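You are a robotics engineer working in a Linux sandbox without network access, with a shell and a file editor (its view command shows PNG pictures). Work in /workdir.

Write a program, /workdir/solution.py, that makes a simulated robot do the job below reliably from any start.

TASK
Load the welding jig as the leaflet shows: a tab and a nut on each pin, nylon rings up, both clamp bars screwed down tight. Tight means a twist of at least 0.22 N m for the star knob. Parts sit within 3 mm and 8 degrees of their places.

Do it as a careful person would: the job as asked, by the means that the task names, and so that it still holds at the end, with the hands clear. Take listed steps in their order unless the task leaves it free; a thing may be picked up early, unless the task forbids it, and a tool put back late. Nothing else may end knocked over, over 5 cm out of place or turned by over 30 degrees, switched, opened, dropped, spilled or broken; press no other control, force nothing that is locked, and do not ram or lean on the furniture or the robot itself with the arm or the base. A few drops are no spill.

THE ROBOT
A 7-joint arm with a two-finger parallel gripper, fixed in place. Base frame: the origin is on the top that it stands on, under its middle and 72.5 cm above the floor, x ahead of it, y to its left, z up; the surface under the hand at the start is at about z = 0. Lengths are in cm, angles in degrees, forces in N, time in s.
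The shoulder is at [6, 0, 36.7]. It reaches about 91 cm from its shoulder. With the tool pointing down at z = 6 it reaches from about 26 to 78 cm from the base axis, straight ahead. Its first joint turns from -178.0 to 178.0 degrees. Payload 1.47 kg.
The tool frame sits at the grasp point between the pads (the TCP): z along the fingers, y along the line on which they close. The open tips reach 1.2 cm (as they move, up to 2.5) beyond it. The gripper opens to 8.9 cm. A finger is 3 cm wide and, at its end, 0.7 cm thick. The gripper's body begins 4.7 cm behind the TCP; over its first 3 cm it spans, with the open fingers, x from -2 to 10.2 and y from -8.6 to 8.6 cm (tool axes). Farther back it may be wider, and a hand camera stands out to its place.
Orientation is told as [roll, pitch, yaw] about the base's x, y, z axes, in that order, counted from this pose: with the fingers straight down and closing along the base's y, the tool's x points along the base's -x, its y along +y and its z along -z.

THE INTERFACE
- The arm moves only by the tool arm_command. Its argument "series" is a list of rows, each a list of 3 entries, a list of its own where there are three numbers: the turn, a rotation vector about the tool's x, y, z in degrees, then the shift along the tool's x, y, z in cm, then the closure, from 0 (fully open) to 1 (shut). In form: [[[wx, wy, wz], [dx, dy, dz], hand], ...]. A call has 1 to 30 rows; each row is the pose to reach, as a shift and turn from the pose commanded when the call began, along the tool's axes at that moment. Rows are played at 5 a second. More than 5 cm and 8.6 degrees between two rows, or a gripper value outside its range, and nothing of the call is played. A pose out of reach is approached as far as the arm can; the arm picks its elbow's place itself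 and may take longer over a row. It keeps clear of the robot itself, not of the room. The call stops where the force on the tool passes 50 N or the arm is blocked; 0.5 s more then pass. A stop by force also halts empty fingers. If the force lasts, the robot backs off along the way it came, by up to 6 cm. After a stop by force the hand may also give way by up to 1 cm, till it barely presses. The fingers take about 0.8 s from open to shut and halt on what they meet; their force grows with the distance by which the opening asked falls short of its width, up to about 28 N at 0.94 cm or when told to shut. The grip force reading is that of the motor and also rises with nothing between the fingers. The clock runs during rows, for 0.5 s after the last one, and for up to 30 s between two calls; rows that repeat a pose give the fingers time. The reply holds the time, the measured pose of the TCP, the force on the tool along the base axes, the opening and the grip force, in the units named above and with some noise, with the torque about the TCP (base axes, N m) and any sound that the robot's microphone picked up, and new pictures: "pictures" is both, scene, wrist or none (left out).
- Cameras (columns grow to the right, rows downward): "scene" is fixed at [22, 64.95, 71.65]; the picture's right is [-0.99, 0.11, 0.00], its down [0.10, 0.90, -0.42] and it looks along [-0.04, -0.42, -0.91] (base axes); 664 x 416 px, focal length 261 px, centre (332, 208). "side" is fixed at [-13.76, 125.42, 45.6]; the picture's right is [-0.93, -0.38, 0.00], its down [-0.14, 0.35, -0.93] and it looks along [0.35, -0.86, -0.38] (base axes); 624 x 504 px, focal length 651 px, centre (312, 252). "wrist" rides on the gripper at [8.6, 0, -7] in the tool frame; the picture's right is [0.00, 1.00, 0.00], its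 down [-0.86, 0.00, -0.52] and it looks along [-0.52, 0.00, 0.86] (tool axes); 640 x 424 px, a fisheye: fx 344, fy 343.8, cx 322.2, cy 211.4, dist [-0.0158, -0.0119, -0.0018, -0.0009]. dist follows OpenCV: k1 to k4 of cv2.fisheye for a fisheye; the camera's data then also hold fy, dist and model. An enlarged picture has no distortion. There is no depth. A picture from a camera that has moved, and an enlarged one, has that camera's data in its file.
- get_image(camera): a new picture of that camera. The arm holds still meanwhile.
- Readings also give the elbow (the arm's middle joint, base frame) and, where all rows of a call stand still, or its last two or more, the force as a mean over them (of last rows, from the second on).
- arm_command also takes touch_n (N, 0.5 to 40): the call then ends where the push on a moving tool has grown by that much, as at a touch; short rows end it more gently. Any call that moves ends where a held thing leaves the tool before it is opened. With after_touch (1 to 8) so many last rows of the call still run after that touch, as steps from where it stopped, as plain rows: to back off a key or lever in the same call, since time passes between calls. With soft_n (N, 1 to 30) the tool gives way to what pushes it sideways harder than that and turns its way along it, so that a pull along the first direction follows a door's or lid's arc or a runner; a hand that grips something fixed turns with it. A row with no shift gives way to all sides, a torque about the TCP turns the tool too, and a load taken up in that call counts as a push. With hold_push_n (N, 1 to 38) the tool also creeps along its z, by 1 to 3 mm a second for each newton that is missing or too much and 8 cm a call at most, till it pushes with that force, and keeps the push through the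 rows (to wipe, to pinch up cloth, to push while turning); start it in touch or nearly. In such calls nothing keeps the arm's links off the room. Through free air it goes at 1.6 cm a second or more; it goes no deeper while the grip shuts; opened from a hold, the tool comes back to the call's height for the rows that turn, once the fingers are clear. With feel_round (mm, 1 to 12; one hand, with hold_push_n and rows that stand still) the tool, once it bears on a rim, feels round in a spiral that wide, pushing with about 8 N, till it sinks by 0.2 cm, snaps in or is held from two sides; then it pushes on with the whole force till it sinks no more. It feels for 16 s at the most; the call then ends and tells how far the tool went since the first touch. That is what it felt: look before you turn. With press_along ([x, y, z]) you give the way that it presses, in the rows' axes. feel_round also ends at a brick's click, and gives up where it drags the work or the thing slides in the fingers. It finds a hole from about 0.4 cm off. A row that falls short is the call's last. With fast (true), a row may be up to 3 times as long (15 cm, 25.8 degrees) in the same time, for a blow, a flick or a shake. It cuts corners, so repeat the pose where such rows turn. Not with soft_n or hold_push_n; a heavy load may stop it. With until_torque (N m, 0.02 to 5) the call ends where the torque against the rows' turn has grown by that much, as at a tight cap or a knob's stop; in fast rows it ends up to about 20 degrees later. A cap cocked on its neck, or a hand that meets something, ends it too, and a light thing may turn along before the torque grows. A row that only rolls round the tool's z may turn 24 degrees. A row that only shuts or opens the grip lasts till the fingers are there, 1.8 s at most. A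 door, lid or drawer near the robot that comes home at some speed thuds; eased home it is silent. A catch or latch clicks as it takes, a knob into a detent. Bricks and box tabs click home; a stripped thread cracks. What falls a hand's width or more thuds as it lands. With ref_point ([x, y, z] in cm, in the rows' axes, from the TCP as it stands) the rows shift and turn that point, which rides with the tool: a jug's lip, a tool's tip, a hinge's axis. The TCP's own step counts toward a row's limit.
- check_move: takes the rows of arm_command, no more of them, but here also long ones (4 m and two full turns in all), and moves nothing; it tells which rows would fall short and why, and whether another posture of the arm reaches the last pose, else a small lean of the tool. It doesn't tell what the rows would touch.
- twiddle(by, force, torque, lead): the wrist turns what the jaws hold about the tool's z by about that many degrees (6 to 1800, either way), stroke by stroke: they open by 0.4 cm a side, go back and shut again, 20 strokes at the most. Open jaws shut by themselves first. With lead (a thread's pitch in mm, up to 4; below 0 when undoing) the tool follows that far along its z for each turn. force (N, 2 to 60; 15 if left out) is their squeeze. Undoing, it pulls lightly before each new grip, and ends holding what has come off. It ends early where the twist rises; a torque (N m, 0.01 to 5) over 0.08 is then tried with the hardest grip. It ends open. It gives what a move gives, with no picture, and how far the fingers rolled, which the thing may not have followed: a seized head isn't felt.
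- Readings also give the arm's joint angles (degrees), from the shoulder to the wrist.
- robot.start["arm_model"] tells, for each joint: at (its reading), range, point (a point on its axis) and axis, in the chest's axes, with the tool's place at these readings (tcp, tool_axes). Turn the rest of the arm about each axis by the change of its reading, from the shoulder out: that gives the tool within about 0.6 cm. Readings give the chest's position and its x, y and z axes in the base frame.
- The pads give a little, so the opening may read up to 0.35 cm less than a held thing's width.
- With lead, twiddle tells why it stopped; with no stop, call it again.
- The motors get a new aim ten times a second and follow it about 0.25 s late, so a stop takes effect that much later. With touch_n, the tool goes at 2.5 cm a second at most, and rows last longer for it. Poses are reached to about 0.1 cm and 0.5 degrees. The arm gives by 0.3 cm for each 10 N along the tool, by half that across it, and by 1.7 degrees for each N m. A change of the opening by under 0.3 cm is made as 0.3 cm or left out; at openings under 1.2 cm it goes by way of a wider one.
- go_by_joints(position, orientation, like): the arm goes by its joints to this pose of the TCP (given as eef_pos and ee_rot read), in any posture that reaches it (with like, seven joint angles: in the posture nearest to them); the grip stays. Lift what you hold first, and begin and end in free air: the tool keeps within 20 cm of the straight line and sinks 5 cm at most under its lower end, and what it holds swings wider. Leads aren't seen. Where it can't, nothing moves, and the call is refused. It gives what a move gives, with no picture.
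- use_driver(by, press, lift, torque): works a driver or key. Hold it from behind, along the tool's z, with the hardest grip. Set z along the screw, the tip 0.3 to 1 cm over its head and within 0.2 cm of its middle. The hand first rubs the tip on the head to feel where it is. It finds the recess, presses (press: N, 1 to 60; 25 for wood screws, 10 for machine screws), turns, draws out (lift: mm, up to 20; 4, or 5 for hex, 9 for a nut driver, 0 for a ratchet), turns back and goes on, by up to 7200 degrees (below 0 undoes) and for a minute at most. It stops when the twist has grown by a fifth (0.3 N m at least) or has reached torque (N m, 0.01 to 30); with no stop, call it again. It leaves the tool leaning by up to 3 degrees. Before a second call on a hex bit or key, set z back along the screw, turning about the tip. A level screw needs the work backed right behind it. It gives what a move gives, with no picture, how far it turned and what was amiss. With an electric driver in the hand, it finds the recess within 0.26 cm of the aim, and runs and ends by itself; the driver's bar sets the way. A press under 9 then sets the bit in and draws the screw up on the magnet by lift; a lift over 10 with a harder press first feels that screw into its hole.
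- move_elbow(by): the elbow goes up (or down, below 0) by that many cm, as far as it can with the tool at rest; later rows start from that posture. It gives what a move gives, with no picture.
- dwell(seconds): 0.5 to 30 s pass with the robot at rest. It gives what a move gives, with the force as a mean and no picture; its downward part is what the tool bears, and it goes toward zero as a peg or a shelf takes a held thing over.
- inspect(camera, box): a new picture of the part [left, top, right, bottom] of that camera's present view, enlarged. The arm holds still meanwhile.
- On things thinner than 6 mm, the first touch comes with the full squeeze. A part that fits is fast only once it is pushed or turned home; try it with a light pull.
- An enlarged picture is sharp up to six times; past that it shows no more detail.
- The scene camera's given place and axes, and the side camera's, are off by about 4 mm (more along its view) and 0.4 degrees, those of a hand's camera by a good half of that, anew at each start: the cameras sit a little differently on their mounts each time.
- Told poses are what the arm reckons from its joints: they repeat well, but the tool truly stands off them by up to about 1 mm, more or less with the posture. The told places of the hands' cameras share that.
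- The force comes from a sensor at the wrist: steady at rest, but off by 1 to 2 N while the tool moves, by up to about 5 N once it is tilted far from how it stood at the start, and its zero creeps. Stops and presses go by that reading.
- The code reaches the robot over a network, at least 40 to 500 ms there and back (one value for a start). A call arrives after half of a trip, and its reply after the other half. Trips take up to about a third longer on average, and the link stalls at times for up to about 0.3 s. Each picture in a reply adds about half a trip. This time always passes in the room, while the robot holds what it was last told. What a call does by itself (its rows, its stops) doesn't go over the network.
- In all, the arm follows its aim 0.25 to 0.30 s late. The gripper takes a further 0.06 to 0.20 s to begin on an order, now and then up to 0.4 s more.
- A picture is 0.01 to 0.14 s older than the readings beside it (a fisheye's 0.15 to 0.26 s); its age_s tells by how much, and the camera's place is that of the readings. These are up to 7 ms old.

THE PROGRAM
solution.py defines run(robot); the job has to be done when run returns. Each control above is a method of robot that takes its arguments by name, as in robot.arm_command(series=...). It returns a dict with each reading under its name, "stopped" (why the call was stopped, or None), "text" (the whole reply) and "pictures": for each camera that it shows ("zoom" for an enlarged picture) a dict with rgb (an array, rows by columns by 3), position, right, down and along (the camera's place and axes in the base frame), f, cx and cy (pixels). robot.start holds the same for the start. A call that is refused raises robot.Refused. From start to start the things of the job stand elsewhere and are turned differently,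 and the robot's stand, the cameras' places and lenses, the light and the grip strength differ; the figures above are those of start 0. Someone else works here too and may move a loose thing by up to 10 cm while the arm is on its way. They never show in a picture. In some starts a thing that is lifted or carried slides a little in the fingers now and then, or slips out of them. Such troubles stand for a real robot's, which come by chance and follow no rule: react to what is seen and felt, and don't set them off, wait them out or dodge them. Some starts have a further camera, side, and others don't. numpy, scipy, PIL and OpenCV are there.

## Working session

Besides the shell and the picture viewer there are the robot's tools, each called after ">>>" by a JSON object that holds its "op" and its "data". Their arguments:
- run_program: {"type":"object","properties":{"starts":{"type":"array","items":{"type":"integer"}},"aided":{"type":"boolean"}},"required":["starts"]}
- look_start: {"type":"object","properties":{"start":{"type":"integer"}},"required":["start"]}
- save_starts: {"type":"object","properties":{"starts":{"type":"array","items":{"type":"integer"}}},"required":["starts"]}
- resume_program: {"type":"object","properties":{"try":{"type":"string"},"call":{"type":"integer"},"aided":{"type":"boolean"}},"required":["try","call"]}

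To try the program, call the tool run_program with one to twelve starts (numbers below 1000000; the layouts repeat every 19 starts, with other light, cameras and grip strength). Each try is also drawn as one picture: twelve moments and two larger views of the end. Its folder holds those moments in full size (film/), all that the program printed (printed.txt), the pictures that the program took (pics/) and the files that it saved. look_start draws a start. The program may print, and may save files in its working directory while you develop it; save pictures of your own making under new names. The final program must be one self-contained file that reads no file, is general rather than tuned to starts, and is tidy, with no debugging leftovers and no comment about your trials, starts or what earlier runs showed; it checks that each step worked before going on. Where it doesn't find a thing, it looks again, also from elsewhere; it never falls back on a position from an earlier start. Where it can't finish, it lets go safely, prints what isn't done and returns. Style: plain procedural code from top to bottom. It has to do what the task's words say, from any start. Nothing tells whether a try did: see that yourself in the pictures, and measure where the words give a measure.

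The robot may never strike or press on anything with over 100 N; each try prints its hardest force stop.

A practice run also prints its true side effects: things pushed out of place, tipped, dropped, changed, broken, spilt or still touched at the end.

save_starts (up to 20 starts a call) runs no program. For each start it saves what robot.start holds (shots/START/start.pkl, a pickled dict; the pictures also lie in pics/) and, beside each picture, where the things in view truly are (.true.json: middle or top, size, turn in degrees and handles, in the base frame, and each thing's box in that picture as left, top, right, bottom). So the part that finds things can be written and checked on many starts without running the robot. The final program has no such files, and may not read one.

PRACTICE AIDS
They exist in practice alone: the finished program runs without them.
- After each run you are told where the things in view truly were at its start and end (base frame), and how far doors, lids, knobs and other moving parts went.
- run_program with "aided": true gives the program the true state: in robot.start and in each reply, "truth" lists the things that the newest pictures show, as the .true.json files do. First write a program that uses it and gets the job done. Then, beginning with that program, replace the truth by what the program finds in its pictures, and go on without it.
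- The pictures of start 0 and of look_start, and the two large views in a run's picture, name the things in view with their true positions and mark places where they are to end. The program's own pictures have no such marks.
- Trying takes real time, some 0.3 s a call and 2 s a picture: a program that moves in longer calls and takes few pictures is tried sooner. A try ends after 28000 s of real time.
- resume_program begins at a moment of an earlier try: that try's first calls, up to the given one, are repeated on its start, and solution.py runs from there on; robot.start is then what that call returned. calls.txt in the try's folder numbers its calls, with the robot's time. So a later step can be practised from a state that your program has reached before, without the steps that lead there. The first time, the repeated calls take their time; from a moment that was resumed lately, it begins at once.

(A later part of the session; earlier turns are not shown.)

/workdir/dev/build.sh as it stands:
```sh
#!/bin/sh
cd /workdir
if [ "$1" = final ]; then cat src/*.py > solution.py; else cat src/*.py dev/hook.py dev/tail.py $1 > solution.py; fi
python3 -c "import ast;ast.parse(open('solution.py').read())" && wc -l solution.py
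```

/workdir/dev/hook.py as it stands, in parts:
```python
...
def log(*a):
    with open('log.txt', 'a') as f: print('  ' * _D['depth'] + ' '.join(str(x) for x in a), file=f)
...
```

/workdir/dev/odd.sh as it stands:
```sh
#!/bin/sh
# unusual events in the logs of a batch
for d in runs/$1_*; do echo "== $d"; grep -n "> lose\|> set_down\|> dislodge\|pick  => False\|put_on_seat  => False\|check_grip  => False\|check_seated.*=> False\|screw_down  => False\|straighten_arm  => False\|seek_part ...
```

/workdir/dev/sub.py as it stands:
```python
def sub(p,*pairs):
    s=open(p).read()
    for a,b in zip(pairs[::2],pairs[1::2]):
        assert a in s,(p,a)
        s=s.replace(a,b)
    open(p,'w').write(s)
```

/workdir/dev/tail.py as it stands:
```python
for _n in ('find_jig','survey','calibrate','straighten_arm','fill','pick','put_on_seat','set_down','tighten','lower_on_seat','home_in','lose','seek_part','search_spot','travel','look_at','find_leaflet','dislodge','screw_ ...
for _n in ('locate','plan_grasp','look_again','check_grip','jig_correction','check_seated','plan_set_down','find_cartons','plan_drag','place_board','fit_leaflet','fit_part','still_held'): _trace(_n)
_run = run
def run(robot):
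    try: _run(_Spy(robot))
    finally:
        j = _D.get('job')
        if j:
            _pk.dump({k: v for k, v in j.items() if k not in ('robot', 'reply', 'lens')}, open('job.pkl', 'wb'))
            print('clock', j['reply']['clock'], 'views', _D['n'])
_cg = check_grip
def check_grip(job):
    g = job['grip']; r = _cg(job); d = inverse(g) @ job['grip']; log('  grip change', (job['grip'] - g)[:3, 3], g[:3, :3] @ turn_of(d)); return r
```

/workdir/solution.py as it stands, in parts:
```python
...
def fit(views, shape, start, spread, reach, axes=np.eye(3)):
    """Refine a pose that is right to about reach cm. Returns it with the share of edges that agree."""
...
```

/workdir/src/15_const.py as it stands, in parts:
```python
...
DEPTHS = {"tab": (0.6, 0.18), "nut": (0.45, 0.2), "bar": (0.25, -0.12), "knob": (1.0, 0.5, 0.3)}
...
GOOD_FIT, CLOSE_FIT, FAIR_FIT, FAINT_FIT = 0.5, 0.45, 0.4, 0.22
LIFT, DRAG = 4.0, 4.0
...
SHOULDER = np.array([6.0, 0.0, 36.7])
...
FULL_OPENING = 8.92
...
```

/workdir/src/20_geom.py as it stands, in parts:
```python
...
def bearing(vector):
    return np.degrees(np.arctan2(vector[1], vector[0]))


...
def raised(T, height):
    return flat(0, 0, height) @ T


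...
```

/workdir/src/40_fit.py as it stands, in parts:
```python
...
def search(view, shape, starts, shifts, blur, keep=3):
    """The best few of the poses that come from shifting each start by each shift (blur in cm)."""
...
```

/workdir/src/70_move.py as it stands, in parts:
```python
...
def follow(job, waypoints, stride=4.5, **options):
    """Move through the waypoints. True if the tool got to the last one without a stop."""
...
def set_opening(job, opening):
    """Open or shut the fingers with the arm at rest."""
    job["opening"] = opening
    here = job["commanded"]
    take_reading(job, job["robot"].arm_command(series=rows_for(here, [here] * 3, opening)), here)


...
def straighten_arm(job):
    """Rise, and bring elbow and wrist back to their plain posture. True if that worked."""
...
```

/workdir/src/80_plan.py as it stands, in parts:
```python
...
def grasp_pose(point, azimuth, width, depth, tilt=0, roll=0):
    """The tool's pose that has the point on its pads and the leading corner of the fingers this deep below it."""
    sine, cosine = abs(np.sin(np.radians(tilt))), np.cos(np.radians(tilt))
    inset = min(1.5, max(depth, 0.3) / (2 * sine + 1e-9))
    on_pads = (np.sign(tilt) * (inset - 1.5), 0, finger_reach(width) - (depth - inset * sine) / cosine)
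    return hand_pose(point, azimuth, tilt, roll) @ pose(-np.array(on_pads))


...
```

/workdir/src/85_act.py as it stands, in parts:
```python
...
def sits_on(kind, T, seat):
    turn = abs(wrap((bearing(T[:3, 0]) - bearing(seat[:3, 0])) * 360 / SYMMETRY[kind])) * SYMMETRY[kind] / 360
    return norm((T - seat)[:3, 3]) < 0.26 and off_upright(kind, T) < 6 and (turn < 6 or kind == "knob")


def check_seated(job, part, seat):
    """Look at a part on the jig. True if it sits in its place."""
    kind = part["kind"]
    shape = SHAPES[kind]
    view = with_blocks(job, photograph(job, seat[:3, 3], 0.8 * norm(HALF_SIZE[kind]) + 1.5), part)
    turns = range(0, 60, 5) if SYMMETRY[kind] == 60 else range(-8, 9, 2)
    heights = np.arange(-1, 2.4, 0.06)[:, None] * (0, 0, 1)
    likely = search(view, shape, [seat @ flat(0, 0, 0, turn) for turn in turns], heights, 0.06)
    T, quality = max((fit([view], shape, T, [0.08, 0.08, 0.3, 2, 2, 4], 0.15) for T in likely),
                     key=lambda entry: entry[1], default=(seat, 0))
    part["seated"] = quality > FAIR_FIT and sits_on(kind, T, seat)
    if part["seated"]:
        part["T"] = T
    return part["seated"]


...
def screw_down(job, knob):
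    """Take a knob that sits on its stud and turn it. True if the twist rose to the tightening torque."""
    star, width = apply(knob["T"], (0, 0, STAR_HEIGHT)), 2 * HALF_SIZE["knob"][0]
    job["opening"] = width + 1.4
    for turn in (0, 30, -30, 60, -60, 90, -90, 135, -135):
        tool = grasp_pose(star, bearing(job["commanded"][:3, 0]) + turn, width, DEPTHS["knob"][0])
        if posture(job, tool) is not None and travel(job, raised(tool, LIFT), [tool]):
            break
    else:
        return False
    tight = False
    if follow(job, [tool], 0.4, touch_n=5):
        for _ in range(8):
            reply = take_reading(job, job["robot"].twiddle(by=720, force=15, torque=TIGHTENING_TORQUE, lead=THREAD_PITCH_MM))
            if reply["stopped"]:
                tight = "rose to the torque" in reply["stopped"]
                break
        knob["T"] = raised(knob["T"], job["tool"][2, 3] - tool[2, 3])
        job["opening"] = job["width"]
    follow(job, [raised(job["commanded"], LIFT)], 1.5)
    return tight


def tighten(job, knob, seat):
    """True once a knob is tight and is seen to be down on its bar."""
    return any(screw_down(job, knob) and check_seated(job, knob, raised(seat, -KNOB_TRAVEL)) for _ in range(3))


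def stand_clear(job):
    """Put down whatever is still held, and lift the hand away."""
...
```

View /workdir/tmp/a.png

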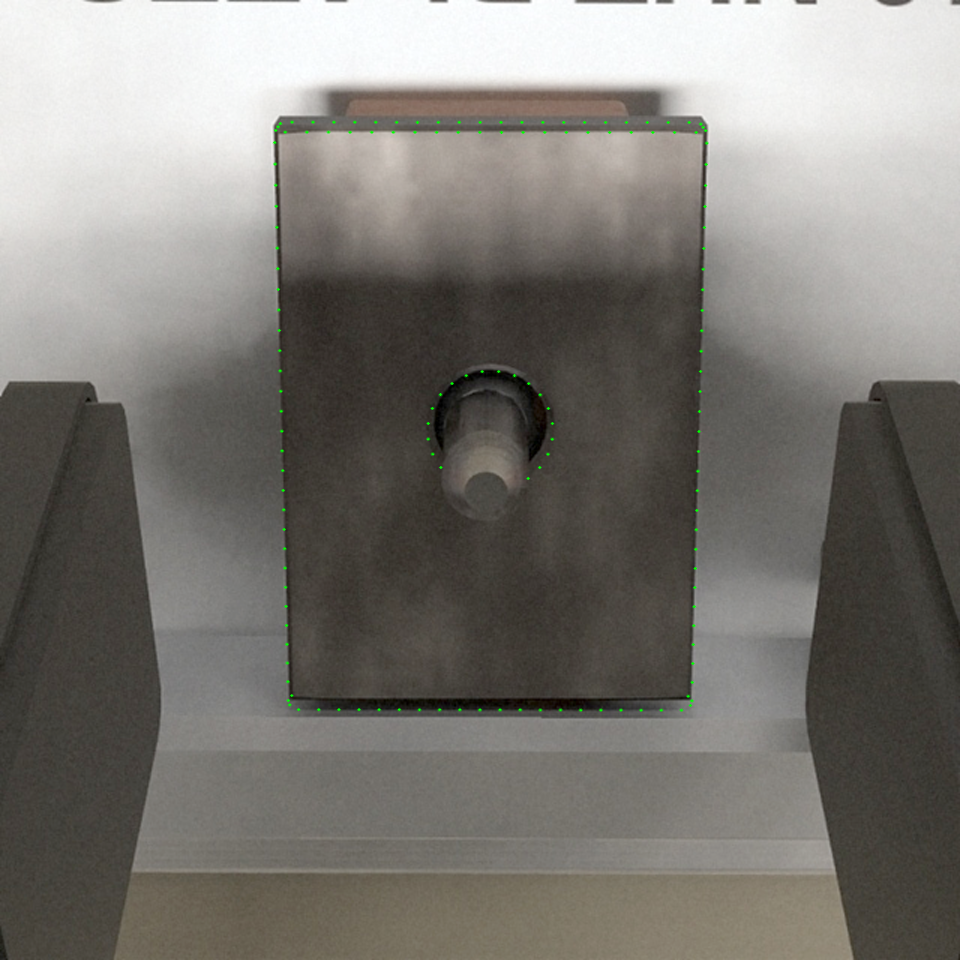

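```bash
cd /workdir && python3 - <<'E'
import glob,re
for f in sorted(glob.glob('runs/016_*/log.txt')):
    L=[l for l in open(f) if re.match(r' *\. t',l)]; out=[]
    for a,b in zip(L,L[1:]):
        if 'fingers rolled' in b:
            g=lambda l:(float(re.search(r'az (\S+)',l)[1]),eval(re.search(r'J (\[.*?\])',l)[1]))
            (a0,j0),(a1,j1)=g(a),g(b)
            if 'fingers rolled' not in a: out.append('\n   J1,3,5,7=%s:'%j0[::2])
            out.append('%s/%s daz%d %s;'%(re.search(r'rolled: (\d+)',b)[1],re.search(r'strokes: (\d+)',b)[1],(a1-a0+180)%360-180,j1[::2]))
    print(f[5:16],*out)
E
```

```text
016_start10 
   J1,3,5,7=[108, -52, 31, -19]: 720/6 daz0 [56, -7, 1, 2]; 720/5 daz179 [76, -25, 14, 172]; 720/5 daz0 [73, -22, 14, 172]; 10/2 daz153 [44, 2, 0, 30]; 
   J1,3,5,7=[23, -13, -10, 0]: 720/6 daz-2 [15, 0, 0, -3]; 720/6 daz-1 [14, 0, 1, -3]; 720/6 daz0 [12, 3, 0, -2]; 16/2 daz-18 [8, 9, 4, 14];
016_start12
016_start13 
   J1,3,5,7=[-1, 22, -22, 4]: 720/5 daz179 [43, -24, 24, 152]; 720/5 daz0 [47, -27, 27, 150]; 720/5 daz0 [47, -28, 29, 150]; 202/5 daz142 [27, -7, 6, 23]; 
   J1,3,5,7=[23, -12, 10, 37]: 720/6 daz0 [24, -12, 13, 34]; 720/6 daz0 [23, -12, 13, 34]; 720/6 daz0 [22, -11, 14, 34]; 9/2 daz-26 [28, -15, 19, 57];
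016_start14 
   J1,3,5,7=[-16, 58, -51, 57]: 720/6 daz0 [13, 32, -20, 35]; 532/11 daz160 [126, -65, 63, 175]; 
   J1,3,5,7=[56, -4, 3, -142]: 720/5 daz179 [59, -7, 8, 33]; 160/8 daz178 [125, -64, 64, 176]; 
   J1,3,5,7=[54, -3, 3, -141]: 85/3 daz-47 [57, -5, 4, -94]; 
   J1,3,5,7=[60, -24, 22, -21]: 720/5 daz-179 [71, -34, 35, 149]; 720/5 daz0 [64, -28, 29, 153]; 720/5 daz0 [62, -26, 26, 155]; 10/2 daz154 [30, 4, -4, 23];
016_start15 
   J1,3,5,7=[36, 30, -30, 12]: 720/5 daz179 [78, -11, 11, 164]; 720/5 daz0 [80, -13, 15, 161]; 720/5 daz0 [83, -16, 18, 159]; 10/2 daz153 [52, 14, -14, 28];
016_start16 
   J1,3,5,7=[7, 16, -16, 7]: 720/5 daz179 [44, -25, 26, 159]; 720/5 daz0 [47, -28, 28, 159]; 720/5 daz0 [47, -28, 29, 159]; 10/2 daz155 [21, 1, -2, 24]; 
   J1,3,5,7=[18, -4, 3, 15]: 720/5 daz179 [53, -36, 34, 174]; 720/5 daz0 [54, -37, 33, 175]; 720/5 daz0 [55, -38, 34, 174]; 26/2 daz-151 [11, 1, -3, -6];
016_start17 
   J1,3,5,7=[-34, 9, -8, 71]: 720/6 daz0 [-11, -13, 14, 54]; 720/6 daz0 [-6, -18, 20, 51]; 720/6 daz0 [-5, -19, 22, 49]; 10/2 daz-27 [0, -24, 28, 73]; 
   J1,3,5,7=[-8, -24, 18, -4]: 720/5 daz-179 [23, -52, 49, 152]; 720/5 daz0 [22, -51, 48, 154]; 720/5 daz0 [21, -50, 48, 154]; 10/2 daz155 [-10, -22, 18, 20];
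016_start6/ 
   J1,3,5,7=[138, -126, -52, 61]: 720/6 daz0 [130, -117, -63, 68]; 720/6 daz0 [130, -117, -63, 68]; 720/6 daz0 [130, -117, -64, 69]; 16/2 daz-33 [133, -121, -61, 101]; 
   J1,3,5,7=[93, -107, -65, 54]: 720/6 daz0 [93, -108, -65, 54]; 720/6 daz0 [93, -108, -66, 55]; 720/6 daz0 [94, -109, -67, 57]; 16/2 daz-35 [98, -113, -62, 89];
016_start9/ 
   J1,3,5,7=[175, -104, -79, 36]: 330/9 daz-140 [175, -105, -77, 175]; 496/9 daz7 [175, -104, -77, 168]; 378/9 daz0 [175, -105, -76, 167]; 379/9 daz0 [175, -106, -76, 168]; 378/9 daz0 [175, -107, -75, 167]; 233/7 daz113 [174, -105, -77, 55]; 
   J1,3,5,7=[139, -100, -82, 35]: 720/6 daz0 [144, -105, -76, 32]; 720/6 daz0 [144, -106, -78, 35]; 720/6 daz0 [144, -106, -80, 37]; 10/2 daz-27 [146, -107, -78, 64];
```

```bash
cd /workdir && python3 - <<'E'
exec(open('dev/sub.py').read())
sub('src/85_act.py','''    T, quality = max((fit([view], shape, T, [0.08, 0.08, 0.3, 2, 2, 4], 0.15) for T in likely),
                     key=lambda entry: entry[1], default=(seat, 0))
    part["seated"] = quality > FAIR_FIT and sits_on(kind, T, seat)
    if part["seated"]:
        part["T"] = T
    return part["seated"]
''','''    fits = [fit([view], shape, T, [0.08, 0.08, 0.3, 2, 2, 4], 0.15) for T in likely]
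    needed = max([FAIR_FIT] + [quality - 0.03 for _, quality in fits])
    seated = [T for T, quality in fits if quality > needed and sits_on(kind, T, seat)]
    part.update(seated=bool(seated), T=seated[0] if seated else part["T"])
    return part["seated"]
''',
'''    for turn in (0, 30, -30, 60, -60, 90, -90, 135, -135):
        tool = grasp_pose(star, bearing(job["commanded"][:3, 0]) + turn, width, DEPTHS["knob"][0])
''','''    if abs(job["reply"]["joint angles"][2]) > 45:
        straighten_arm(job)
    for twist in (90, 60, 120, 30, 0, -60):
        tool = grasp_pose(star, bearing(star - SHOULDER) + twist, width, DEPTHS["knob"][0])
''','''        job["opening"] = job["width"]
    follow(job, [raised(job["commanded"], LIFT)], 1.5)
    return tight''','''    set_opening(job, FULL_OPENING)
    follow(job, [raised(job["commanded"], LIFT)], 1.5)
    return tight''','for _ in range(3))\n\n\ndef stand_clear','for _ in range(4))\n\n\ndef stand_clear')
E
dev/build.sh
```

```text
1771 solution.py
```

>>> {"op": "run_program", "data": {"starts": [12,14,15,19,20,21,22,23], "aided": true}}

```text
start 12: the program ran to its end; ended at 1088 s after 406 calls; force stops 0; side effects: none; picture: runs/017_start12/film.png
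truly, at the start (base frame, cm): strap tab middle [65.0, 46.2, 2.3], turned -27.0 degrees; nylon insert nut middle [35.2, 20.4, 0.6], turned -33.0 degrees; strap tab middle [73.1, 41.8, 2.3], turned -32.0 degrees; nylon insert nut middle [36.7, -15.4, 0.6], turned 14.0 degrees; strap tab middle [61.2, 39.2, 2.3], turned -30.0 degrees; nylon insert nut middle [40.6, -17.5, 0.6], turned -82.0 degrees; strap tab middle [69.2, 34.8, 2.3], turned -26.0 degrees; nylon insert nut middle [32.4, 6.8, 0.6], turned 123.0 degrees; clamp bar middle [18.8, -5.8, 0.7], turned -82.0 degrees; clamp bar middle [26.9, 1.1, 0.7], turned 136.0 degrees; star knob middle [58.8, 11.8, 1.4], turned 36.0 degrees; star knob middle [35.7, 0.0, 1.4], turned 175.0 degrees; leaflet middle [70.3, 1.7, 13.3], turned -141.0 degrees; carton of torch cups middle [42.8, -32.9, 4.5], turned -139.0 degrees
truly, at the end (base frame, cm): strap tab middle [39.6, 12.1, 3.1], turned -45.0 degrees; nylon insert nut middle [57.3, 29.7, 4.0], turned -15.0 degrees; strap tab middle [51.7, 24.1, 3.1], turned -45.0 degrees; nylon insert nut middle [45.3, 17.7, 4.0], turned 45.0 degrees; strap tab middle [57.3, 29.7, 3.1], turned -45.0 degrees; nylon insert nut middle [39.6, 12.0, 4.0], turned -15.0 degrees; strap tab middle [45.2, 17.7, 3.1], turned -46.0 degrees; nylon insert nut middle [51.6, 24.1, 4.0], turned 164.0 degrees; clamp bar middle [56.0, 25.4, 4.1], turned 45.0 degrees; clamp bar middle [43.9, 13.5, 4.1], turned -135.0 degrees; star knob middle [55.9, 25.4, 6.1], turned 18.0 degrees; star knob middle [43.9, 13.4, 6.1], turned -167.0 degrees; leaflet middle [70.3, 1.7, 13.3], turned -141.0 degrees; parts board middle [67.1, 40.5, 1.0], turned -119.0 degrees
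The jig is loaded and both knobs are tight.
clock 1088.0 views 84

start 14: the program ran to its end; ended at 794 s after 319 calls; force stops 0; side effects: none; picture: runs/017_start14/film.png
truly, at the start (base frame, cm): strap tab middle [5.4, 23.8, 2.3], turned 89.0 degrees; nylon insert nut middle [71.6, 19.0, 0.6], turned -4.0 degrees; strap tab middle [5.9, 33.0, 2.3], turned 84.0 degrees; nylon insert nut middle [29.6, 13.9, 0.6], turned 108.0 degrees; strap tab middle [13.4, 23.4, 2.3], turned 86.0 degrees; nylon insert nut middle [41.5, 35.7, 0.6], turned -39.0 degrees; strap tab middle [13.9, 32.6, 2.3], turned 90.0 degrees; nylon insert nut middle [80.3, 28.1, 0.6], turned -38.0 degrees; clamp bar middle [60.7, 30.9, 0.7], turned 4.0 degrees; clamp bar middle [74.5, 11.9, 0.7], turned -148.0 degrees; star knob middle [47.8, 35.9, 1.4], turned -19.0 degrees; star knob middle [54.2, 36.2, 1.4], turned 49.0 degrees
truly, at the end (base frame, cm): strap tab middle [40.5, 24.5, 3.1], turned 90.0 degrees; nylon insert nut middle [40.5, 24.5, 4.0], turned 1.0 degrees; strap tab middle [48.5, 24.5, 3.1], turned 90.0 degrees; nylon insert nut middle [23.5, 24.5, 4.0], turned 120.0 degrees; strap tab middle [23.5, 24.5, 3.1], turned 90.0 degrees; nylon insert nut middle [31.5, 24.5, 4.0], turned 0.0 degrees; strap tab middle [31.5, 24.5, 3.1], turned 90.0 degrees; nylon insert nut middle [48.5, 24.5, 4.0], turned 0.0 degrees; clamp bar middle [27.5, 26.5, 4.1], turned 0.0 degrees; clamp bar middle [44.5, 26.5, 4.1], turned -180.0 degrees; star knob middle [27.5, 26.6, 6.1], turned -28.0 degrees; star knob middle [44.5, 26.6, 6.1], turned 33.0 degrees; leaflet middle [36.4, 54.8, 13.3], turned -9.0 degrees; parts board middle [9.6, 28.2, 1.0], turned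 -3.0 degrees
The jig is loaded and both knobs are tight.
clock 794.1 views 71

start 15: the program ran to its end; ended at 869 s after 369 calls; force stops 0; side effects: none; picture: runs/017_start15/film.png
truly, at the start (base frame, cm): strap tab middle [13.5, 78.0, 2.3], turned -33.0 degrees; nylon insert nut middle [29.0, 13.9, 0.6], turned -160.0 degrees; strap tab middle [21.0, 72.6, 2.3], turned -38.0 degrees; nylon insert nut middle [35.9, 16.1, 0.6], turned 112.0 degrees; strap tab middle [8.8, 71.4, 2.3], turned -36.0 degrees; nylon insert nut middle [39.7, 44.7, 0.6], turned 142.0 degrees; strap tab middle [16.3, 66.1, 2.3], turned -32.0 degrees; nylon insert nut middle [33.7, 23.0, 0.6], turned 52.0 degrees; clamp bar middle [4.9, 35.6, 0.7], turned -149.0 degrees; clamp bar middle [38.8, 0.9, 0.7], turned -4.0 degrees; star knob middle [31.8, 7.3, 1.4], turned -143.0 degrees; star knob middle [19.6, 4.6, 1.4], turned 51.0 degrees; leaflet middle [53.2, 38.8, 13.3], turned -89.0 degrees
truly, at the end (base frame, cm): strap tab middle [24.5, 26.5, 3.1], turned 0.0 degrees; nylon insert nut middle [24.5, 34.5, 4.0], turned -150.0 degrees; strap tab middle [24.5, 43.4, 3.1], turned 1.0 degrees; nylon insert nut middle [24.6, 26.5, 4.0], turned 150.0 degrees; strap tab middle [24.5, 34.5, 3.1], turned 0.0 degrees; nylon insert nut middle [24.5, 51.5, 4.0], turned 152.0 degrees; strap tab middle [24.5, 51.5, 3.1], turned 0.0 degrees; nylon insert nut middle [24.5, 43.5, 4.0], turned 90.0 degrees; clamp bar middle [26.5, 47.5, 4.1], turned -90.0 degrees; clamp bar middle [26.6, 30.5, 4.1], turned 90.0 degrees; star knob middle [26.6, 47.5, 6.1], turned -120.0 degrees; star knob middle [26.6, 30.5, 6.1], turned 63.0 degrees; leaflet middle [53.2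, 38.8, 13.3], turned -89.0 degrees
The jig is loaded and both knobs are tight.
clock 868.8 views 80

start 19: the program ran to its end; ended at 973 s after 399 calls; force stops 0; side effects: none; picture: runs/017_start19/film.png
truly, at the start (base frame, cm): strap tab middle [12.2, 75.1, 2.3], turned 17.0 degrees; nylon insert nut middle [22.5, -3.3, 0.6], turned -80.0 degrees; strap tab middle [21.1, 77.5, 2.3], turned 12.0 degrees; nylon insert nut middle [31.1, 9.6, 0.6], turned 166.0 degrees; strap tab middle [14.3, 67.4, 2.3], turned 14.0 degrees; nylon insert nut middle [34.2, 49.8, 0.6], turned 24.0 degrees; strap tab middle [23.2, 69.8, 2.3], turned 18.0 degrees; nylon insert nut middle [11.3, 29.7, 0.6], turned -108.0 degrees; clamp bar middle [11.3, 47.1, 0.7], turned -163.0 degrees; clamp bar middle [19.8, 18.7, 0.7], turned 160.0 degrees; star knob middle [31.4, 18.2, 1.4], turned 40.0 degrees; star knob middle [34.5, 30.6, 1.4], turned -124.0 degrees; carton of torch cups middle [58.5, 2.0, 4.5], turned -94.0 degrees; leaflet middle [52.3, 40.9, 13.3], turned -101.0 degrees
truly, at the end (base frame, cm): strap tab middle [24.5, 39.5, 3.1], turned 1.0 degrees; nylon insert nut middle [24.6, 31.5, 4.0], turned -29.0 degrees; strap tab middle [24.5, 31.5, 3.1], turned 0.0 degrees; nylon insert nut middle [24.5, 39.5, 4.0], turned -150.0 degrees; strap tab middle [24.5, 48.5, 3.1], turned 0.0 degrees; nylon insert nut middle [24.6, 56.5, 4.0], turned 30.0 degrees; strap tab middle [24.5, 56.5, 3.1], turned 0.0 degrees; nylon insert nut middle [24.5, 48.5, 4.0], turned -90.0 degrees; clamp bar middle [26.6, 52.5, 4.1], turned -90.0 degrees; clamp bar middle [26.6, 35.5, 4.1], turned -90.0 degrees; star knob middle [26.6, 35.5, 6.1], turned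 43.0 degrees; star knob middle [26.6, 52.5, 6.1], turned -146.0 degrees; leaflet middle [52.3, 40.9, 13.3], turned -101.0 degrees; parts board middle [17.7, 72.5, 1.0], turned -75.0 degrees
The jig is loaded and both knobs are tight.
clock 973.4 views 87

start 20: the program ran to its end; ended at 1033 s after 380 calls; force stops 0; side effects: none; picture: runs/017_start20/film.png
truly, at the start (base frame, cm): strap tab middle [71.5, 41.2, 2.3], turned -63.0 degrees; nylon insert nut middle [52.9, 5.2, 0.6], turned -45.0 degrees; strap tab middle [75.4, 32.9, 2.3], turned -68.0 degrees; nylon insert nut middle [47.9, -4.4, 0.6], turned 10.0 degrees; strap tab middle [64.3, 37.7, 2.3], turned -66.0 degrees; nylon insert nut middle [50.7, 29.3, 0.6], turned 46.0 degrees; strap tab middle [68.2, 29.4, 2.3], turned -62.0 degrees; nylon insert nut middle [21.0, -24.0, 0.6], turned 40.0 degrees; clamp bar middle [60.9, 5.0, 0.7], turned -116.0 degrees; clamp bar middle [31.5, -4.8, 0.7], turned 16.0 degrees; star knob middle [19.8, -13.0, 1.4], turned 29.0 degrees; star knob middle [38.5, -19.5, 1.4], turned 173.0 degrees; leaflet middle [69.4, -9.1, 13.3], turned -136.0 degrees
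truly, at the end (base frame, cm): strap tab middle [39.6, 5.0, 3.1], turned -45.0 degrees; nylon insert nut middle [51.6, 17.0, 4.0], turned -14.0 degrees; strap tab middle [45.3, 10.7, 3.1], turned -45.0 degrees; nylon insert nut middle [45.3, 10.6, 4.0], turned 45.0 degrees; strap tab middle [51.6, 17.0, 3.1], turned -45.0 degrees; nylon insert nut middle [57.3, 22.6, 4.0], turned 45.0 degrees; strap tab middle [57.3, 22.7, 3.1], turned -45.0 degrees; nylon insert nut middle [39.6, 5.0, 4.0], turned 105.0 degrees; clamp bar middle [55.9, 18.4, 4.1], turned 45.0 degrees; clamp bar middle [43.9, 6.3, 4.1], turned 45.0 degrees; star knob middle [43.9, 6.3, 6.1], turned 54.0 degrees; star knob middle [55.9, 18.4, 6.1], turned -163.0 degrees; leaflet middle [69.4, -9.1, 13.3], turned -136.0 degrees; parts board middle [69.8, 35.3, 1.0], turned -155.0 degrees
The jig is loaded and both knobs are tight.
clock 1032.6 views 80

start 21: the program ran to its end; ended at 963 s after 340 calls; force stops 0; side effects: none; picture: runs/017_start21/film.png
truly, at the start (base frame, cm): strap tab middle [62.8, 30.8, 2.3], turned -53.0 degrees; nylon insert nut middle [36.7, -13.8, 0.6], turned -37.0 degrees; strap tab middle [68.0, 23.2, 2.3], turned -58.0 degrees; nylon insert nut middle [32.3, 11.5, 0.6], turned -91.0 degrees; strap tab middle [56.2, 26.2, 2.3], turned -56.0 degrees; nylon insert nut middle [21.9, 7.5, 0.6], turned -112.0 degrees; strap tab middle [61.4, 18.7, 2.3], turned -52.0 degrees; nylon insert nut middle [23.5, -31.1, 0.6], turned -162.0 degrees; clamp bar middle [27.5, -16.7, 0.7], turned -128.0 degrees; clamp bar middle [31.7, -29.0, 0.7], turned -28.0 degrees; star knob middle [15.1, -23.6, 1.4], turned -158.0 degrees; star knob middle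 [18.7, -0.9, 1.4], turned 49.0 degrees
truly, at the end (base frame, cm): strap tab middle [32.6, -2.1, 3.1], turned -45.0 degrees; nylon insert nut middle [38.2, 3.6, 4.0], turned -15.0 degrees; strap tab middle [38.2, 3.5, 3.1], turned -45.0 degrees; nylon insert nut middle [50.3, 15.6, 4.0], turned -73.0 degrees; strap tab middle [44.5, 10.0, 3.1], turned -45.0 degrees; nylon insert nut middle [44.6, 9.9, 4.0], turned -134.0 degrees; strap tab middle [50.2, 15.6, 3.1], turned -45.0 degrees; nylon insert nut middle [32.6, -2.1, 4.0], turned -135.0 degrees; clamp bar middle [48.8, 11.3, 4.1], turned 45.0 degrees; clamp bar middle [36.8, -0.7, 4.1], turned 45.0 degrees; star knob middle [36.8, -0.7, 6.1], turned -128.0 degrees; star knob middle [48.8, 11.3, 6.1], turned 37.0 degrees; leaflet middle [59.0, -15.2, 13.3], turned -129.0 degrees; parts board middle [62.1, 24.7, 1.0], turned -145.0 degrees
The jig is loaded and both knobs are tight.
clock 962.5 views 72

start 22: the program ran to its end; ended at 858 s after 403 calls; force stops 0; side effects: none; picture: runs/017_start22/film.png
truly, at the start (base frame, cm): strap tab middle [65.7, 43.7, 2.3], turned -75.0 degrees; nylon insert nut middle [49.3, 10.5, 0.6], turned 47.0 degrees; strap tab middle [67.8, 34.7, 2.3], turned -80.0 degrees; nylon insert nut middle [39.2, 24.7, 0.6], turned 1.0 degrees; strap tab middle [57.9, 41.8, 2.3], turned -78.0 degrees; nylon insert nut middle [22.4, 4.5, 0.6], turned -21.0 degrees; strap tab middle [60.0, 32.9, 2.3], turned -74.0 degrees; nylon insert nut middle [37.8, -10.2, 0.6], turned -134.0 degrees; clamp bar middle [17.6, -5.4, 0.7], turned -107.0 degrees; clamp bar middle [28.5, -8.7, 0.7], turned -132.0 degrees; star knob middle [24.5, -24.3, 1.4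], turned 111.0 degrees; star knob middle [31.6, -15.0, 1.4], turned 75.0 degrees; leaflet middle [63.7, -4.9, 13.3], turned -135.0 degrees; parts board middle [62.8, 38.3, 1.0], turned -167.0 degrees
truly, at the end (base frame, cm): strap tab middle [32.5, 5.0, 3.1], turned 135.0 degrees; nylon insert nut middle [32.6, 4.9, 4.0], turned 45.0 degrees; strap tab middle [38.2, 10.7, 3.1], turned -45.0 degrees; nylon insert nut middle [50.2, 22.7, 4.0], turned -15.0 degrees; strap tab middle [44.5, 17.0, 3.1], turned -45.0 degrees; nylon insert nut middle [44.6, 16.9, 4.0], turned -15.0 degrees; strap tab middle [50.2, 22.7, 3.1], turned -45.0 degrees; nylon insert nut middle [38.2, 10.6, 4.0], turned -135.0 degrees; clamp bar middle [36.8, 6.4, 4.1], turned 46.0 degrees; clamp bar middle [48.8, 18.4, 4.1], turned -135.0 degrees; star knob middle [36.8, 6.3, 6.1], turned 155.0 degrees; star knob middle [48.8, 18.4, 6.1], turned 117.0 degrees; leaflet middle [63.7, -4.9, 13.3], turned -135.0 degrees
The jig is loaded and both knobs are tight.
clock 858.2 views 75

start 23: the program ran to its end; ended at 987 s after 382 calls; force stops 0; side effects: none; picture: runs/017_start23/film.png
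truly, at the start (base frame, cm): strap tab middle [71.5, -24.8, 2.3], turned -102.0 degrees; nylon insert nut middle [14.4, -36.4, 0.6], turned 51.0 degrees; strap tab middle [69.4, -33.8, 2.3], turned -107.0 degrees; nylon insert nut middle [3.4, -15.6, 0.6], turned 129.0 degrees; strap tab middle [63.7, -22.9, 2.3], turned -105.0 degrees; nylon insert nut middle [22.5, -16.9, 0.6], turned -117.0 degrees; strap tab middle [61.6, -31.9, 2.3], turned -101.0 degrees; nylon insert nut middle [27.7, -14.0, 0.6], turned 45.0 degrees; clamp bar middle [7.1, -31.4, 0.7], turned -11.0 degrees; clamp bar middle [0.8, -38.2, 0.7], turned -17.0 degrees; star knob middle [-1.9, -23.3, 1.4], turned -164.0 degrees; star knob middle [-13.4, -33.1, 1.4], turned -112.0 degrees
truly, at the end (base frame, cm): strap tab middle [21.5, -24.5, 3.1], turned -90.0 degrees; nylon insert nut middle [29.5, -24.5, 4.0], turned 61.0 degrees; strap tab middle [29.5, -24.5, 3.1], turned -90.0 degrees; nylon insert nut middle [21.5, -24.5, 4.0], turned 180.0 degrees; strap tab middle [38.5, -24.5, 3.1], turned -90.0 degrees; nylon insert nut middle [38.5, -24.5, 4.0], turned -120.0 degrees; strap tab middle [46.5, -24.5, 3.1], turned -90.0 degrees; nylon insert nut middle [46.5, -24.5, 4.0], turned 61.0 degrees; clamp bar middle [42.6, -26.6, 4.1], turned 0.0 degrees; clamp bar middle [25.5, -26.5, 4.1], turned 0.0 degrees; star knob middle [42.5, -26.6, 6.1], turned -108.0 degrees; star knob middle [25.5, -26.6, 6.1], turned 32.0 degrees; leaflet middle [31.9, -52.4, 13.3], turned -171.0 degrees
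The jig is loaded and both knobs are tight.
clock 986.6 views 83
```

```bash
cd /workdir; dev/odd.sh 017; cp -r src tmp/src_017
```

```text
== runs/017_start12
160 < pick  => False ;179 < pick  => False ;196 > set_down [51.66 24.15 3.10 lean 0.0];511 . t461 [26.70 1.44 10.65 lean 10.4] w3.36 stopped in row 17: the a;513 < pick  => False ;675 > lose <knob [35.80 0.08 1.35 lean 0.0]> [35.8   0.08  1.35];744 < seek_part  => True (16.6s);746 < pick  => False (17.0s);
== runs/017_start14

== runs/017_start15
206 - check_seated <tab [24.51 43.53 3.10 lean 0.3]> [24.53 43.55 3.10;207 > lose <tab [24.51 43.53 3.10 lean 0.3]> [24.53 43.55  3.1 ];254 < seek_part  => True (15.0s);315 > set_down [24.56 26.55 3.10 lean 0.0];
== runs/017_start19
265 < put_on_seat  => False (1.8s);266 > set_down [24.47 39.42 3.10 lean 0.0];278 > lose <tab [11.97 38.86 0.30 lean 0.0]> [11.97 38.86  0.3 ];325 < seek_part  => True (5.1s);385 > set_down [24.47 31.42 3.10 lean 0.0];
== runs/017_start20
216 > set_down [45.38 10.66 3.10 lean 0.0];286 > set_down [39.72 5.00 3.10 lean 0.0];525 > lose <bar [61.08 5.00 0.70 lean 0.0]> [58.56 11.87  6.34];572 < seek_part  => True (6.3s);575 < put_on_seat  => False (6.4s);
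== runs/017_start21

== runs/017_start22
98 < straighten_arm  => False ;109 < straighten_arm  => False ;120 < straighten_arm  => False ;131 < straighten_arm  => False ;142 < straighten_arm  => False ;417 < pick  => False ;
== runs/017_start23
507 > lose <bar [0.56 -38.21 0.70 lean 0.0]> [  0.56 -38.21   0.7 ];576 < seek_part  => True (22.5s);578 < pick  => False (22.9s);
```

View /workdir/runs/017_start22/film.png

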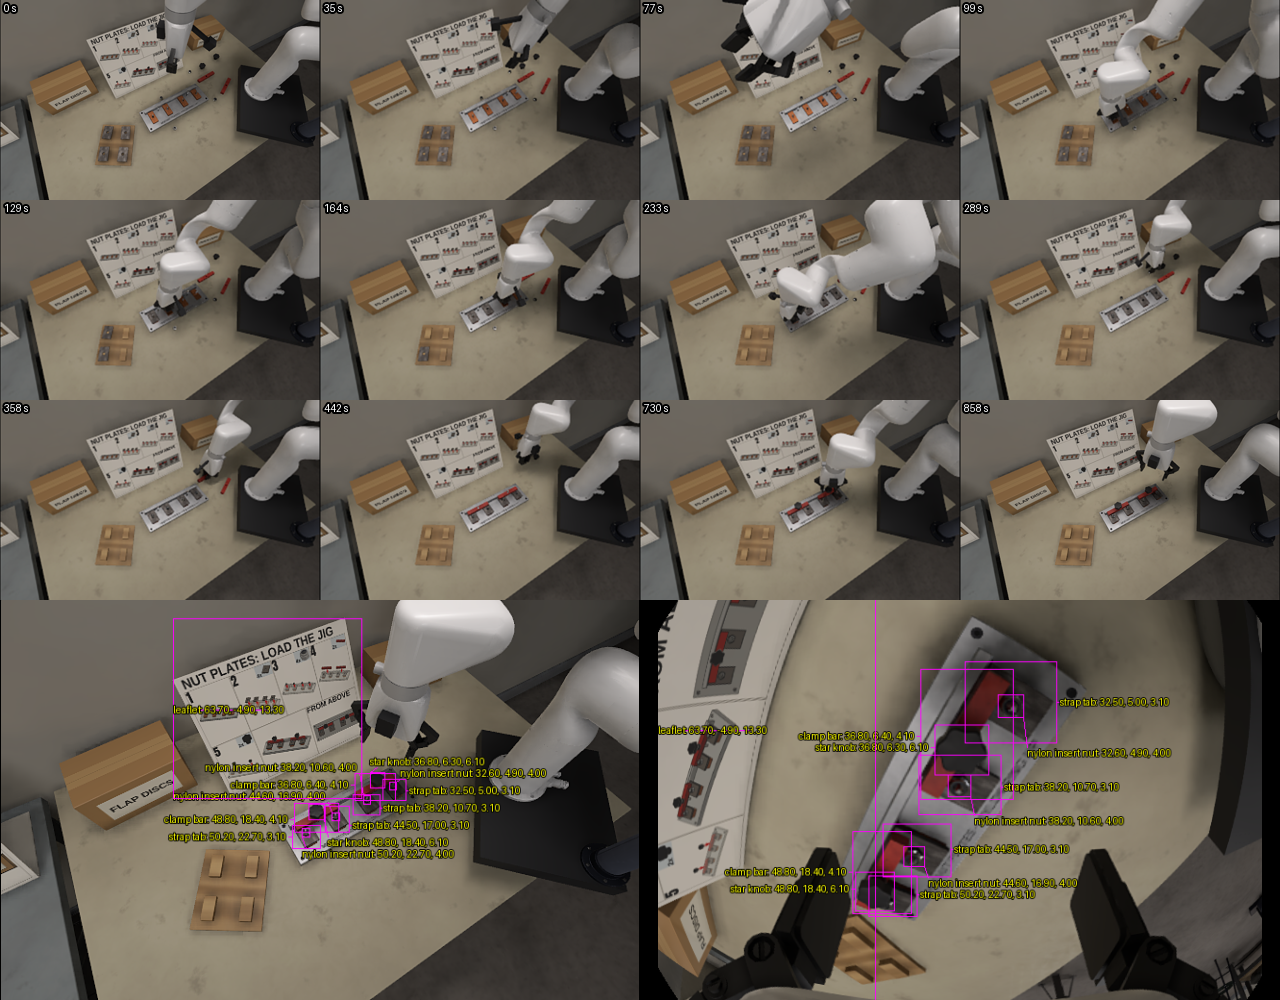

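```bash
cd /workdir && sed -n 78,112p runs/017_start22/log.txt | grep -v "fit_part" | cut -c1-210; sed -n 398,417p runs/017_start22/log.txt | cut -c1-210; echo; sed -n 150,160p runs/017_start12/log.txt | cut -c1-210;  sed -n 196,207p runs/017_start15/log.txt | cut -c1-170
```

```text
  - look_again <knob [24.67 -24.17 1.35 | az 50.3 lean 0.0]> => True 
  * view16 f1998
  - look_again <knob [31.71 -14.95 1.35 | az 14.1 lean 0.0]> => True 
  * view17 f1882
  - look_again <nut [22.59 4.48 0.60 | az 14.6 lean 0.0]> => True 
  * view18 f1820
  - look_again <nut [37.78 -10.19 0.60 | az 35.4 lean 0.0]> => True 
  > look_at [69.71 27.95  0.  ] 40 33.00
    > travel [65.73 26.29 33.00 | az 23.7 lean 21.0]
      ! check 19 would fall short: row 18, 19 (row 18: the arm is stretched; short by 2.4 cm and 2.0 degrees; another posture of the arm reaches the last pose)
      ! check 19 would fall short: row 18, 19 (row 18: the arm is stretched; short by 3.9 cm and 3.0 degrees; another posture of the arm reaches the last pose)
      ! check 19 would fall short: row 2, 3, 4, 5, 6, 7, 8, 9, 10, 18, 19 (row 2: the arm would meet the robot's body; short by 1.0 cm and 1.0 degrees; another posture of the arm reaches the last pose)
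      ! check 19 would fall short: row 18, 19 (row 18: the arm is stretched; short by 2.8 cm and 3.0 degrees; another posture of the arm reaches the last pose)
      ! check 19 would fall short: row 18, 19 (row 18: the arm is stretched; short by 4.6 cm and 3.0 degrees; another posture of the arm reaches the last pose)
      ! check 19 would fall short: row 2, 3, 4, 5, 6, 7, 8, 9, 10, 18, 19 (row 2: the arm would meet the robot's body; short by 1.6 cm and 1.0 degrees; another posture of the arm reaches the last pose)
      > straighten_arm 
        . t51 [40.96 -23.31 36.04 | az -33.6 lean 0.1] w8.87 F [-0.4, 0.3, 0.2] M [-0.04, -0.06, 0.0] J [-167, -35, 106, 89, -145, -81, 150]  g0
      < straighten_arm  => False 
    < travel  => False 
    > travel [67.41 24.31 33.00 | az 58.7 lean 21.0]
      ! check 18 would fall short: row 15, 16, 17, 18 (row 15: the arm is stretched; short by 0.6 cm and 1.0 degrees; another posture of the arm reaches the last pose)
      ! check 18 would fall short: row 13, 14, 15, 16, 17, 18 (row 13: joint 6 at its end (1 is at the shoulder); short by 1.1 cm and 1.0 degrees; another posture of the arm reaches the last pose)
      ! check 18 would fall short: row 16, 17, 18 (row 16: the arm is stretched; short by 2.1 cm and 4.0 degrees; another posture of the arm reaches the last pose)
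      ! check 18 would fall short: row 15, 16, 17, 18 (row 15: joint 6 at its end (1 is at the shoulder); short by 1.1 cm and 2.0 degrees; another posture of the arm reaches the last pose)
      ! check 18 would fall short: row 13, 14, 15, 16, 17, 18 (row 13: joint 6 at its end (1 is at the shoulder); short by 1.9 cm and 3.0 degrees; another posture of the arm reaches the last pose)
      ! check 18 would fall short: row 16, 17, 18 (row 16: the arm is stretched; short by 2.4 cm and 4.0 degrees; another posture of the arm reaches the last pose)
      > straighten_arm 
        . t54 [40.96 -23.30 36.05 | az -33.7 lean 0.0] w8.87 F [-0.3, 0.1, 0.1] M [-0.02, -0.04, 0.0] J [-167, -35, 106, 89, -145, -81, 150]  g0
      < straighten_arm  => False 
    < travel  => False 
    > travel [65.50 28.87 33.00 | az -11.3 lean 21.0]
      ! check 19 would fall short: row 14, 15, 16, 17, 18, 19 (row 14: joint 6, 7 at its end (1 is at the shoulder); short by 2.2 cm and 1.0 degrees; another posture of the arm reaches the last pose)
      . t239 [49.95 10.44 6.64 | az -11.7 lean 0.2] w2.28 F [-0.1, 0.0, -0.1] M [0.0, -0.01, 0.01] J [59, 37, -43, 128, 50, 33, -10]  g0
    < travel  => True 
    * view42 f1718
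    - fit_part view42 nut ([49.33 10.56 0.60 | az 18.3 lean 0.0], [49.33 10.56 0.60 | az 23.3 lean 0.0], [49.33 10.56 0.60 | az 28.3 lean 0.0], [49.33 10.56 0.60 | az 33.3 lean 0.0], [49.33 10.56 0.60 | az 38.3
    - look_again <nut [49.33 10.56 0.60 | az 48.3 lean 0.0]> => True 
    - plan_grasp <nut [49.37 10.59 0.60 | az 47.4 lean 0.0]> [44.60 17.02 4.00 | az -135.1 lean 0.0] => {tool: [49.37 10.59 2.90 | az 47.4 lean 0.0], cost: 10.55, width: 1.64, grip: [-0.00 0.00 2.30 | az -0.0 l
    > travel [49.37 10.59 6.90 | az 47.4 lean 0.0] ([49.37 10.59 2.90 | az 47.4 lean 0.0], [49.37 10.59 2.90 | az 47.4 lean 0.0], [49.37 10.59 6.90 | az 47.4 lean 0.0])
      . t243 [49.35 10.60 6.87 | az 47.4 lean 0.1] w2.28 F [-0.2, -0.1, -0.3] M [0.02, -0.03, 0.01] J [51, 32, -34, 130, 40, 27, -62]  g0
    < travel  => True 
    * view43 f1701
    - fit_part view43 nut ([49.37 10.59 0.60 | az 17.4 lean 0.0], [49.37 10.59 0.60 | az 22.4 lean 0.0], [49.37 10.59 0.60 | az 27.4 lean 0.0], [49.37 10.59 0.60 | az 32.4 lean 0.0], [49.37 10.59 0.60 | az 37.4
    - look_again <nut [49.37 10.59 0.60 | az 47.4 lean 0.0]> => True 
    - plan_grasp <nut [49.35 10.55 0.60 | az 47.1 lean 0.0]> [44.60 17.02 4.00 | az -135.1 lean 0.0] => {tool: [49.35 10.55 2.90 | az 47.1 lean 0.0], cost: 7.02, width: 1.64, grip: [-0.00 0.00 2.30 | az 0.0 lea
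    . t244 [49.35 10.60 6.87 | az 46.9 lean 0.1] w2.28 F [-0.2, 0.0, -0.2] M [0.01, -0.04, 0.01] J [51, 32, -34, 130, 40, 27, -62]  g0
    . t246 [49.31 10.57 4.87 | az 46.9 lean 0.2] w2.28 F [0.1, 0.0, -0.3] M [0.0, 0.01, 0.01] J [48, 35, -30, 129, 43, 25, -64]  g0
    . t248 [49.43 10.45 3.32 | az 46.9 lean 0.2] w2.28 F [0.2, 0.1, 0.6] M [-0.04, 0.0, 0.01] J [46, 37, -28, 128, 45, 24, -65] stopped in row 5: the force on the tool changed by as much as was asked; the comma
    . t249 [49.36 10.55 3.46 | az 46.9 lean 0.1] w2.28 F [0.0, -0.1, 0.0] M [0.0, -0.03, 0.0] J [46, 37, -28, 128, 44, 24, -65]  g0
    . t250 [49.36 10.55 3.46 | az 46.9 lean 0.1] w2.28 F [-0.2, 0.2, -0.2] M [-0.03, -0.03, 0.01] J [46, 37, -28, 128, 44, 24, -65]  g0
    . t251 [49.30 10.63 6.88 | az 47.4 lean 0.3] w2.28 F [0.0, 0.0, -0.4] M [-0.01, 0.0, 0.01] J [50, 31, -33, 131, 39, 26, -62]  g0
  < pick  => False 

    < travel  => True 
    * view26 f921
    - fit_part view26 tab ([69.26 34.89 2.30 | az 141.9 lean 0.0], [69.26 34.89 2.30 | az 143.4 lean 0.0], [69.26 34.89 2.30 | az 144.9 lean 0.0], [69.26 34.89 2.30 | az 146.4 lean 0.0], [69.26 34.89 2.30 | az 
    - look_again <tab [69.26 34.89 2.30 | az 153.9 lean 0.0]> => True 
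    - plan_grasp <tab [69.27 34.84 2.30 | az 154.1 lean 0.0]> [51.66 24.15 3.10 | az -45.0 lean 0.0] => {tool: [69.27 34.84 4.09 | az -25.9 lean 0.0], cost: 3.30, width: 4.00, grip: [0.00 0.00 1.79 | az 180.0 l
    . t110 [69.23 34.84 8.10 | az -25.5 lean 0.2] w5.57 F [0.4, -0.1, 0.1] M [0.01, 0.06, 0.0] J [-141, -83, 137, 28, 44, 75, 45]  g0
    . t112 [69.18 34.82 6.08 | az -25.7 lean 0.0] w5.57 F [0.4, 0.3, 0.4] M [-0.04, 0.05, 0.01] J [-144, -88, 138, 20, 43, 76, 47]  g0
    . t114 [69.10 34.76 4.50 | az -25.9 lean 0.3] w5.57 F [0.4, -0.2, -0.4] M [0.03, 0.06, 0.0] J [-147, -90, 155, 17, 25, 74, 50]  g0 KEY out of reach, approached as far as the arm can: row 5 (row 5: joint 3 a
    . t116 [69.06 34.78 4.48 | az -25.9 lean 0.1] w5.57 F [0.4, -0.4, -0.2] M [0.05, 0.05, 0.0] J [-147, -90, 155, 17, 25, 74, 50]  g0
    . t117 [69.29 34.88 8.13 | az -25.8 lean 0.1] w5.57 F [0.2, 0.2, -0.5] M [-0.03, 0.03, 0.0] J [-144, -82, 151, 26, 30, 74, 48]  g0
  < pick  => False 
        . t125 [24.36 43.47 8.25 | az -179.8 lean 18.6] w4.00 F [0.5, -0.2, -1.3] M [0.01, 0.08, 0.01] J [11, 47, 50, 117, -29, 43, -101]  g28
        . t126 [24.39 43.49 8.02 | az -179.8 lean 18.6] w4.00 F [0.4, -0.1, -1.3] M [-0.01, 0.06, 0.0] J [11, 47, 50, 117, -29, 43, -101]  g28
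        . t127 [24.36 43.61 7.78 | az -179.8 lean 18.6] w4.00 F [0.5, 0.3, -1.3] M [-0.05, 0.08, 0.03] J [12, 48, 50, 117, -29, 43, -101]  g28
      < home_in  => 0.12 
      . t132 [24.46 43.49 5.20 | az -179.4 lean 19.0] w4.00 F [1.3, 0.4, -0.3] M [-0.02, 0.05, 0.03] J [14, 51, 47, 116, -31, 41, -101] stopped in row 24: the force on th
    < lower_on_seat  => 0.00 
    . t134 [24.36 43.43 5.24 | az -179.4 lean 19.0] w4.64 F [0.4, 0.1, -0.4] M [-0.02, 0.07, 0.03] J [14, 51, 47, 116, -31, 41, -101]  g0
    . t135 [24.33 43.41 9.94 | az -179.4 lean 18.9] w4.64 F [0.4, 0.0, -0.2] M [0.0, 0.06, 0.0] J [9, 45, 53, 118, -27, 45, -102]  g0
  < put_on_seat  => True 
  * view30 f1198
  - check_seated <tab [24.51 43.53 3.10 | az -179.5 lean 0.3]> [24.53 43.55 3.10 | az 0.1 lean 0.0] => False 
  > lose <tab [24.51 43.53 3.10 | az -179.5 lean 0.3]> [24.53 43.55  3.1 ]
```

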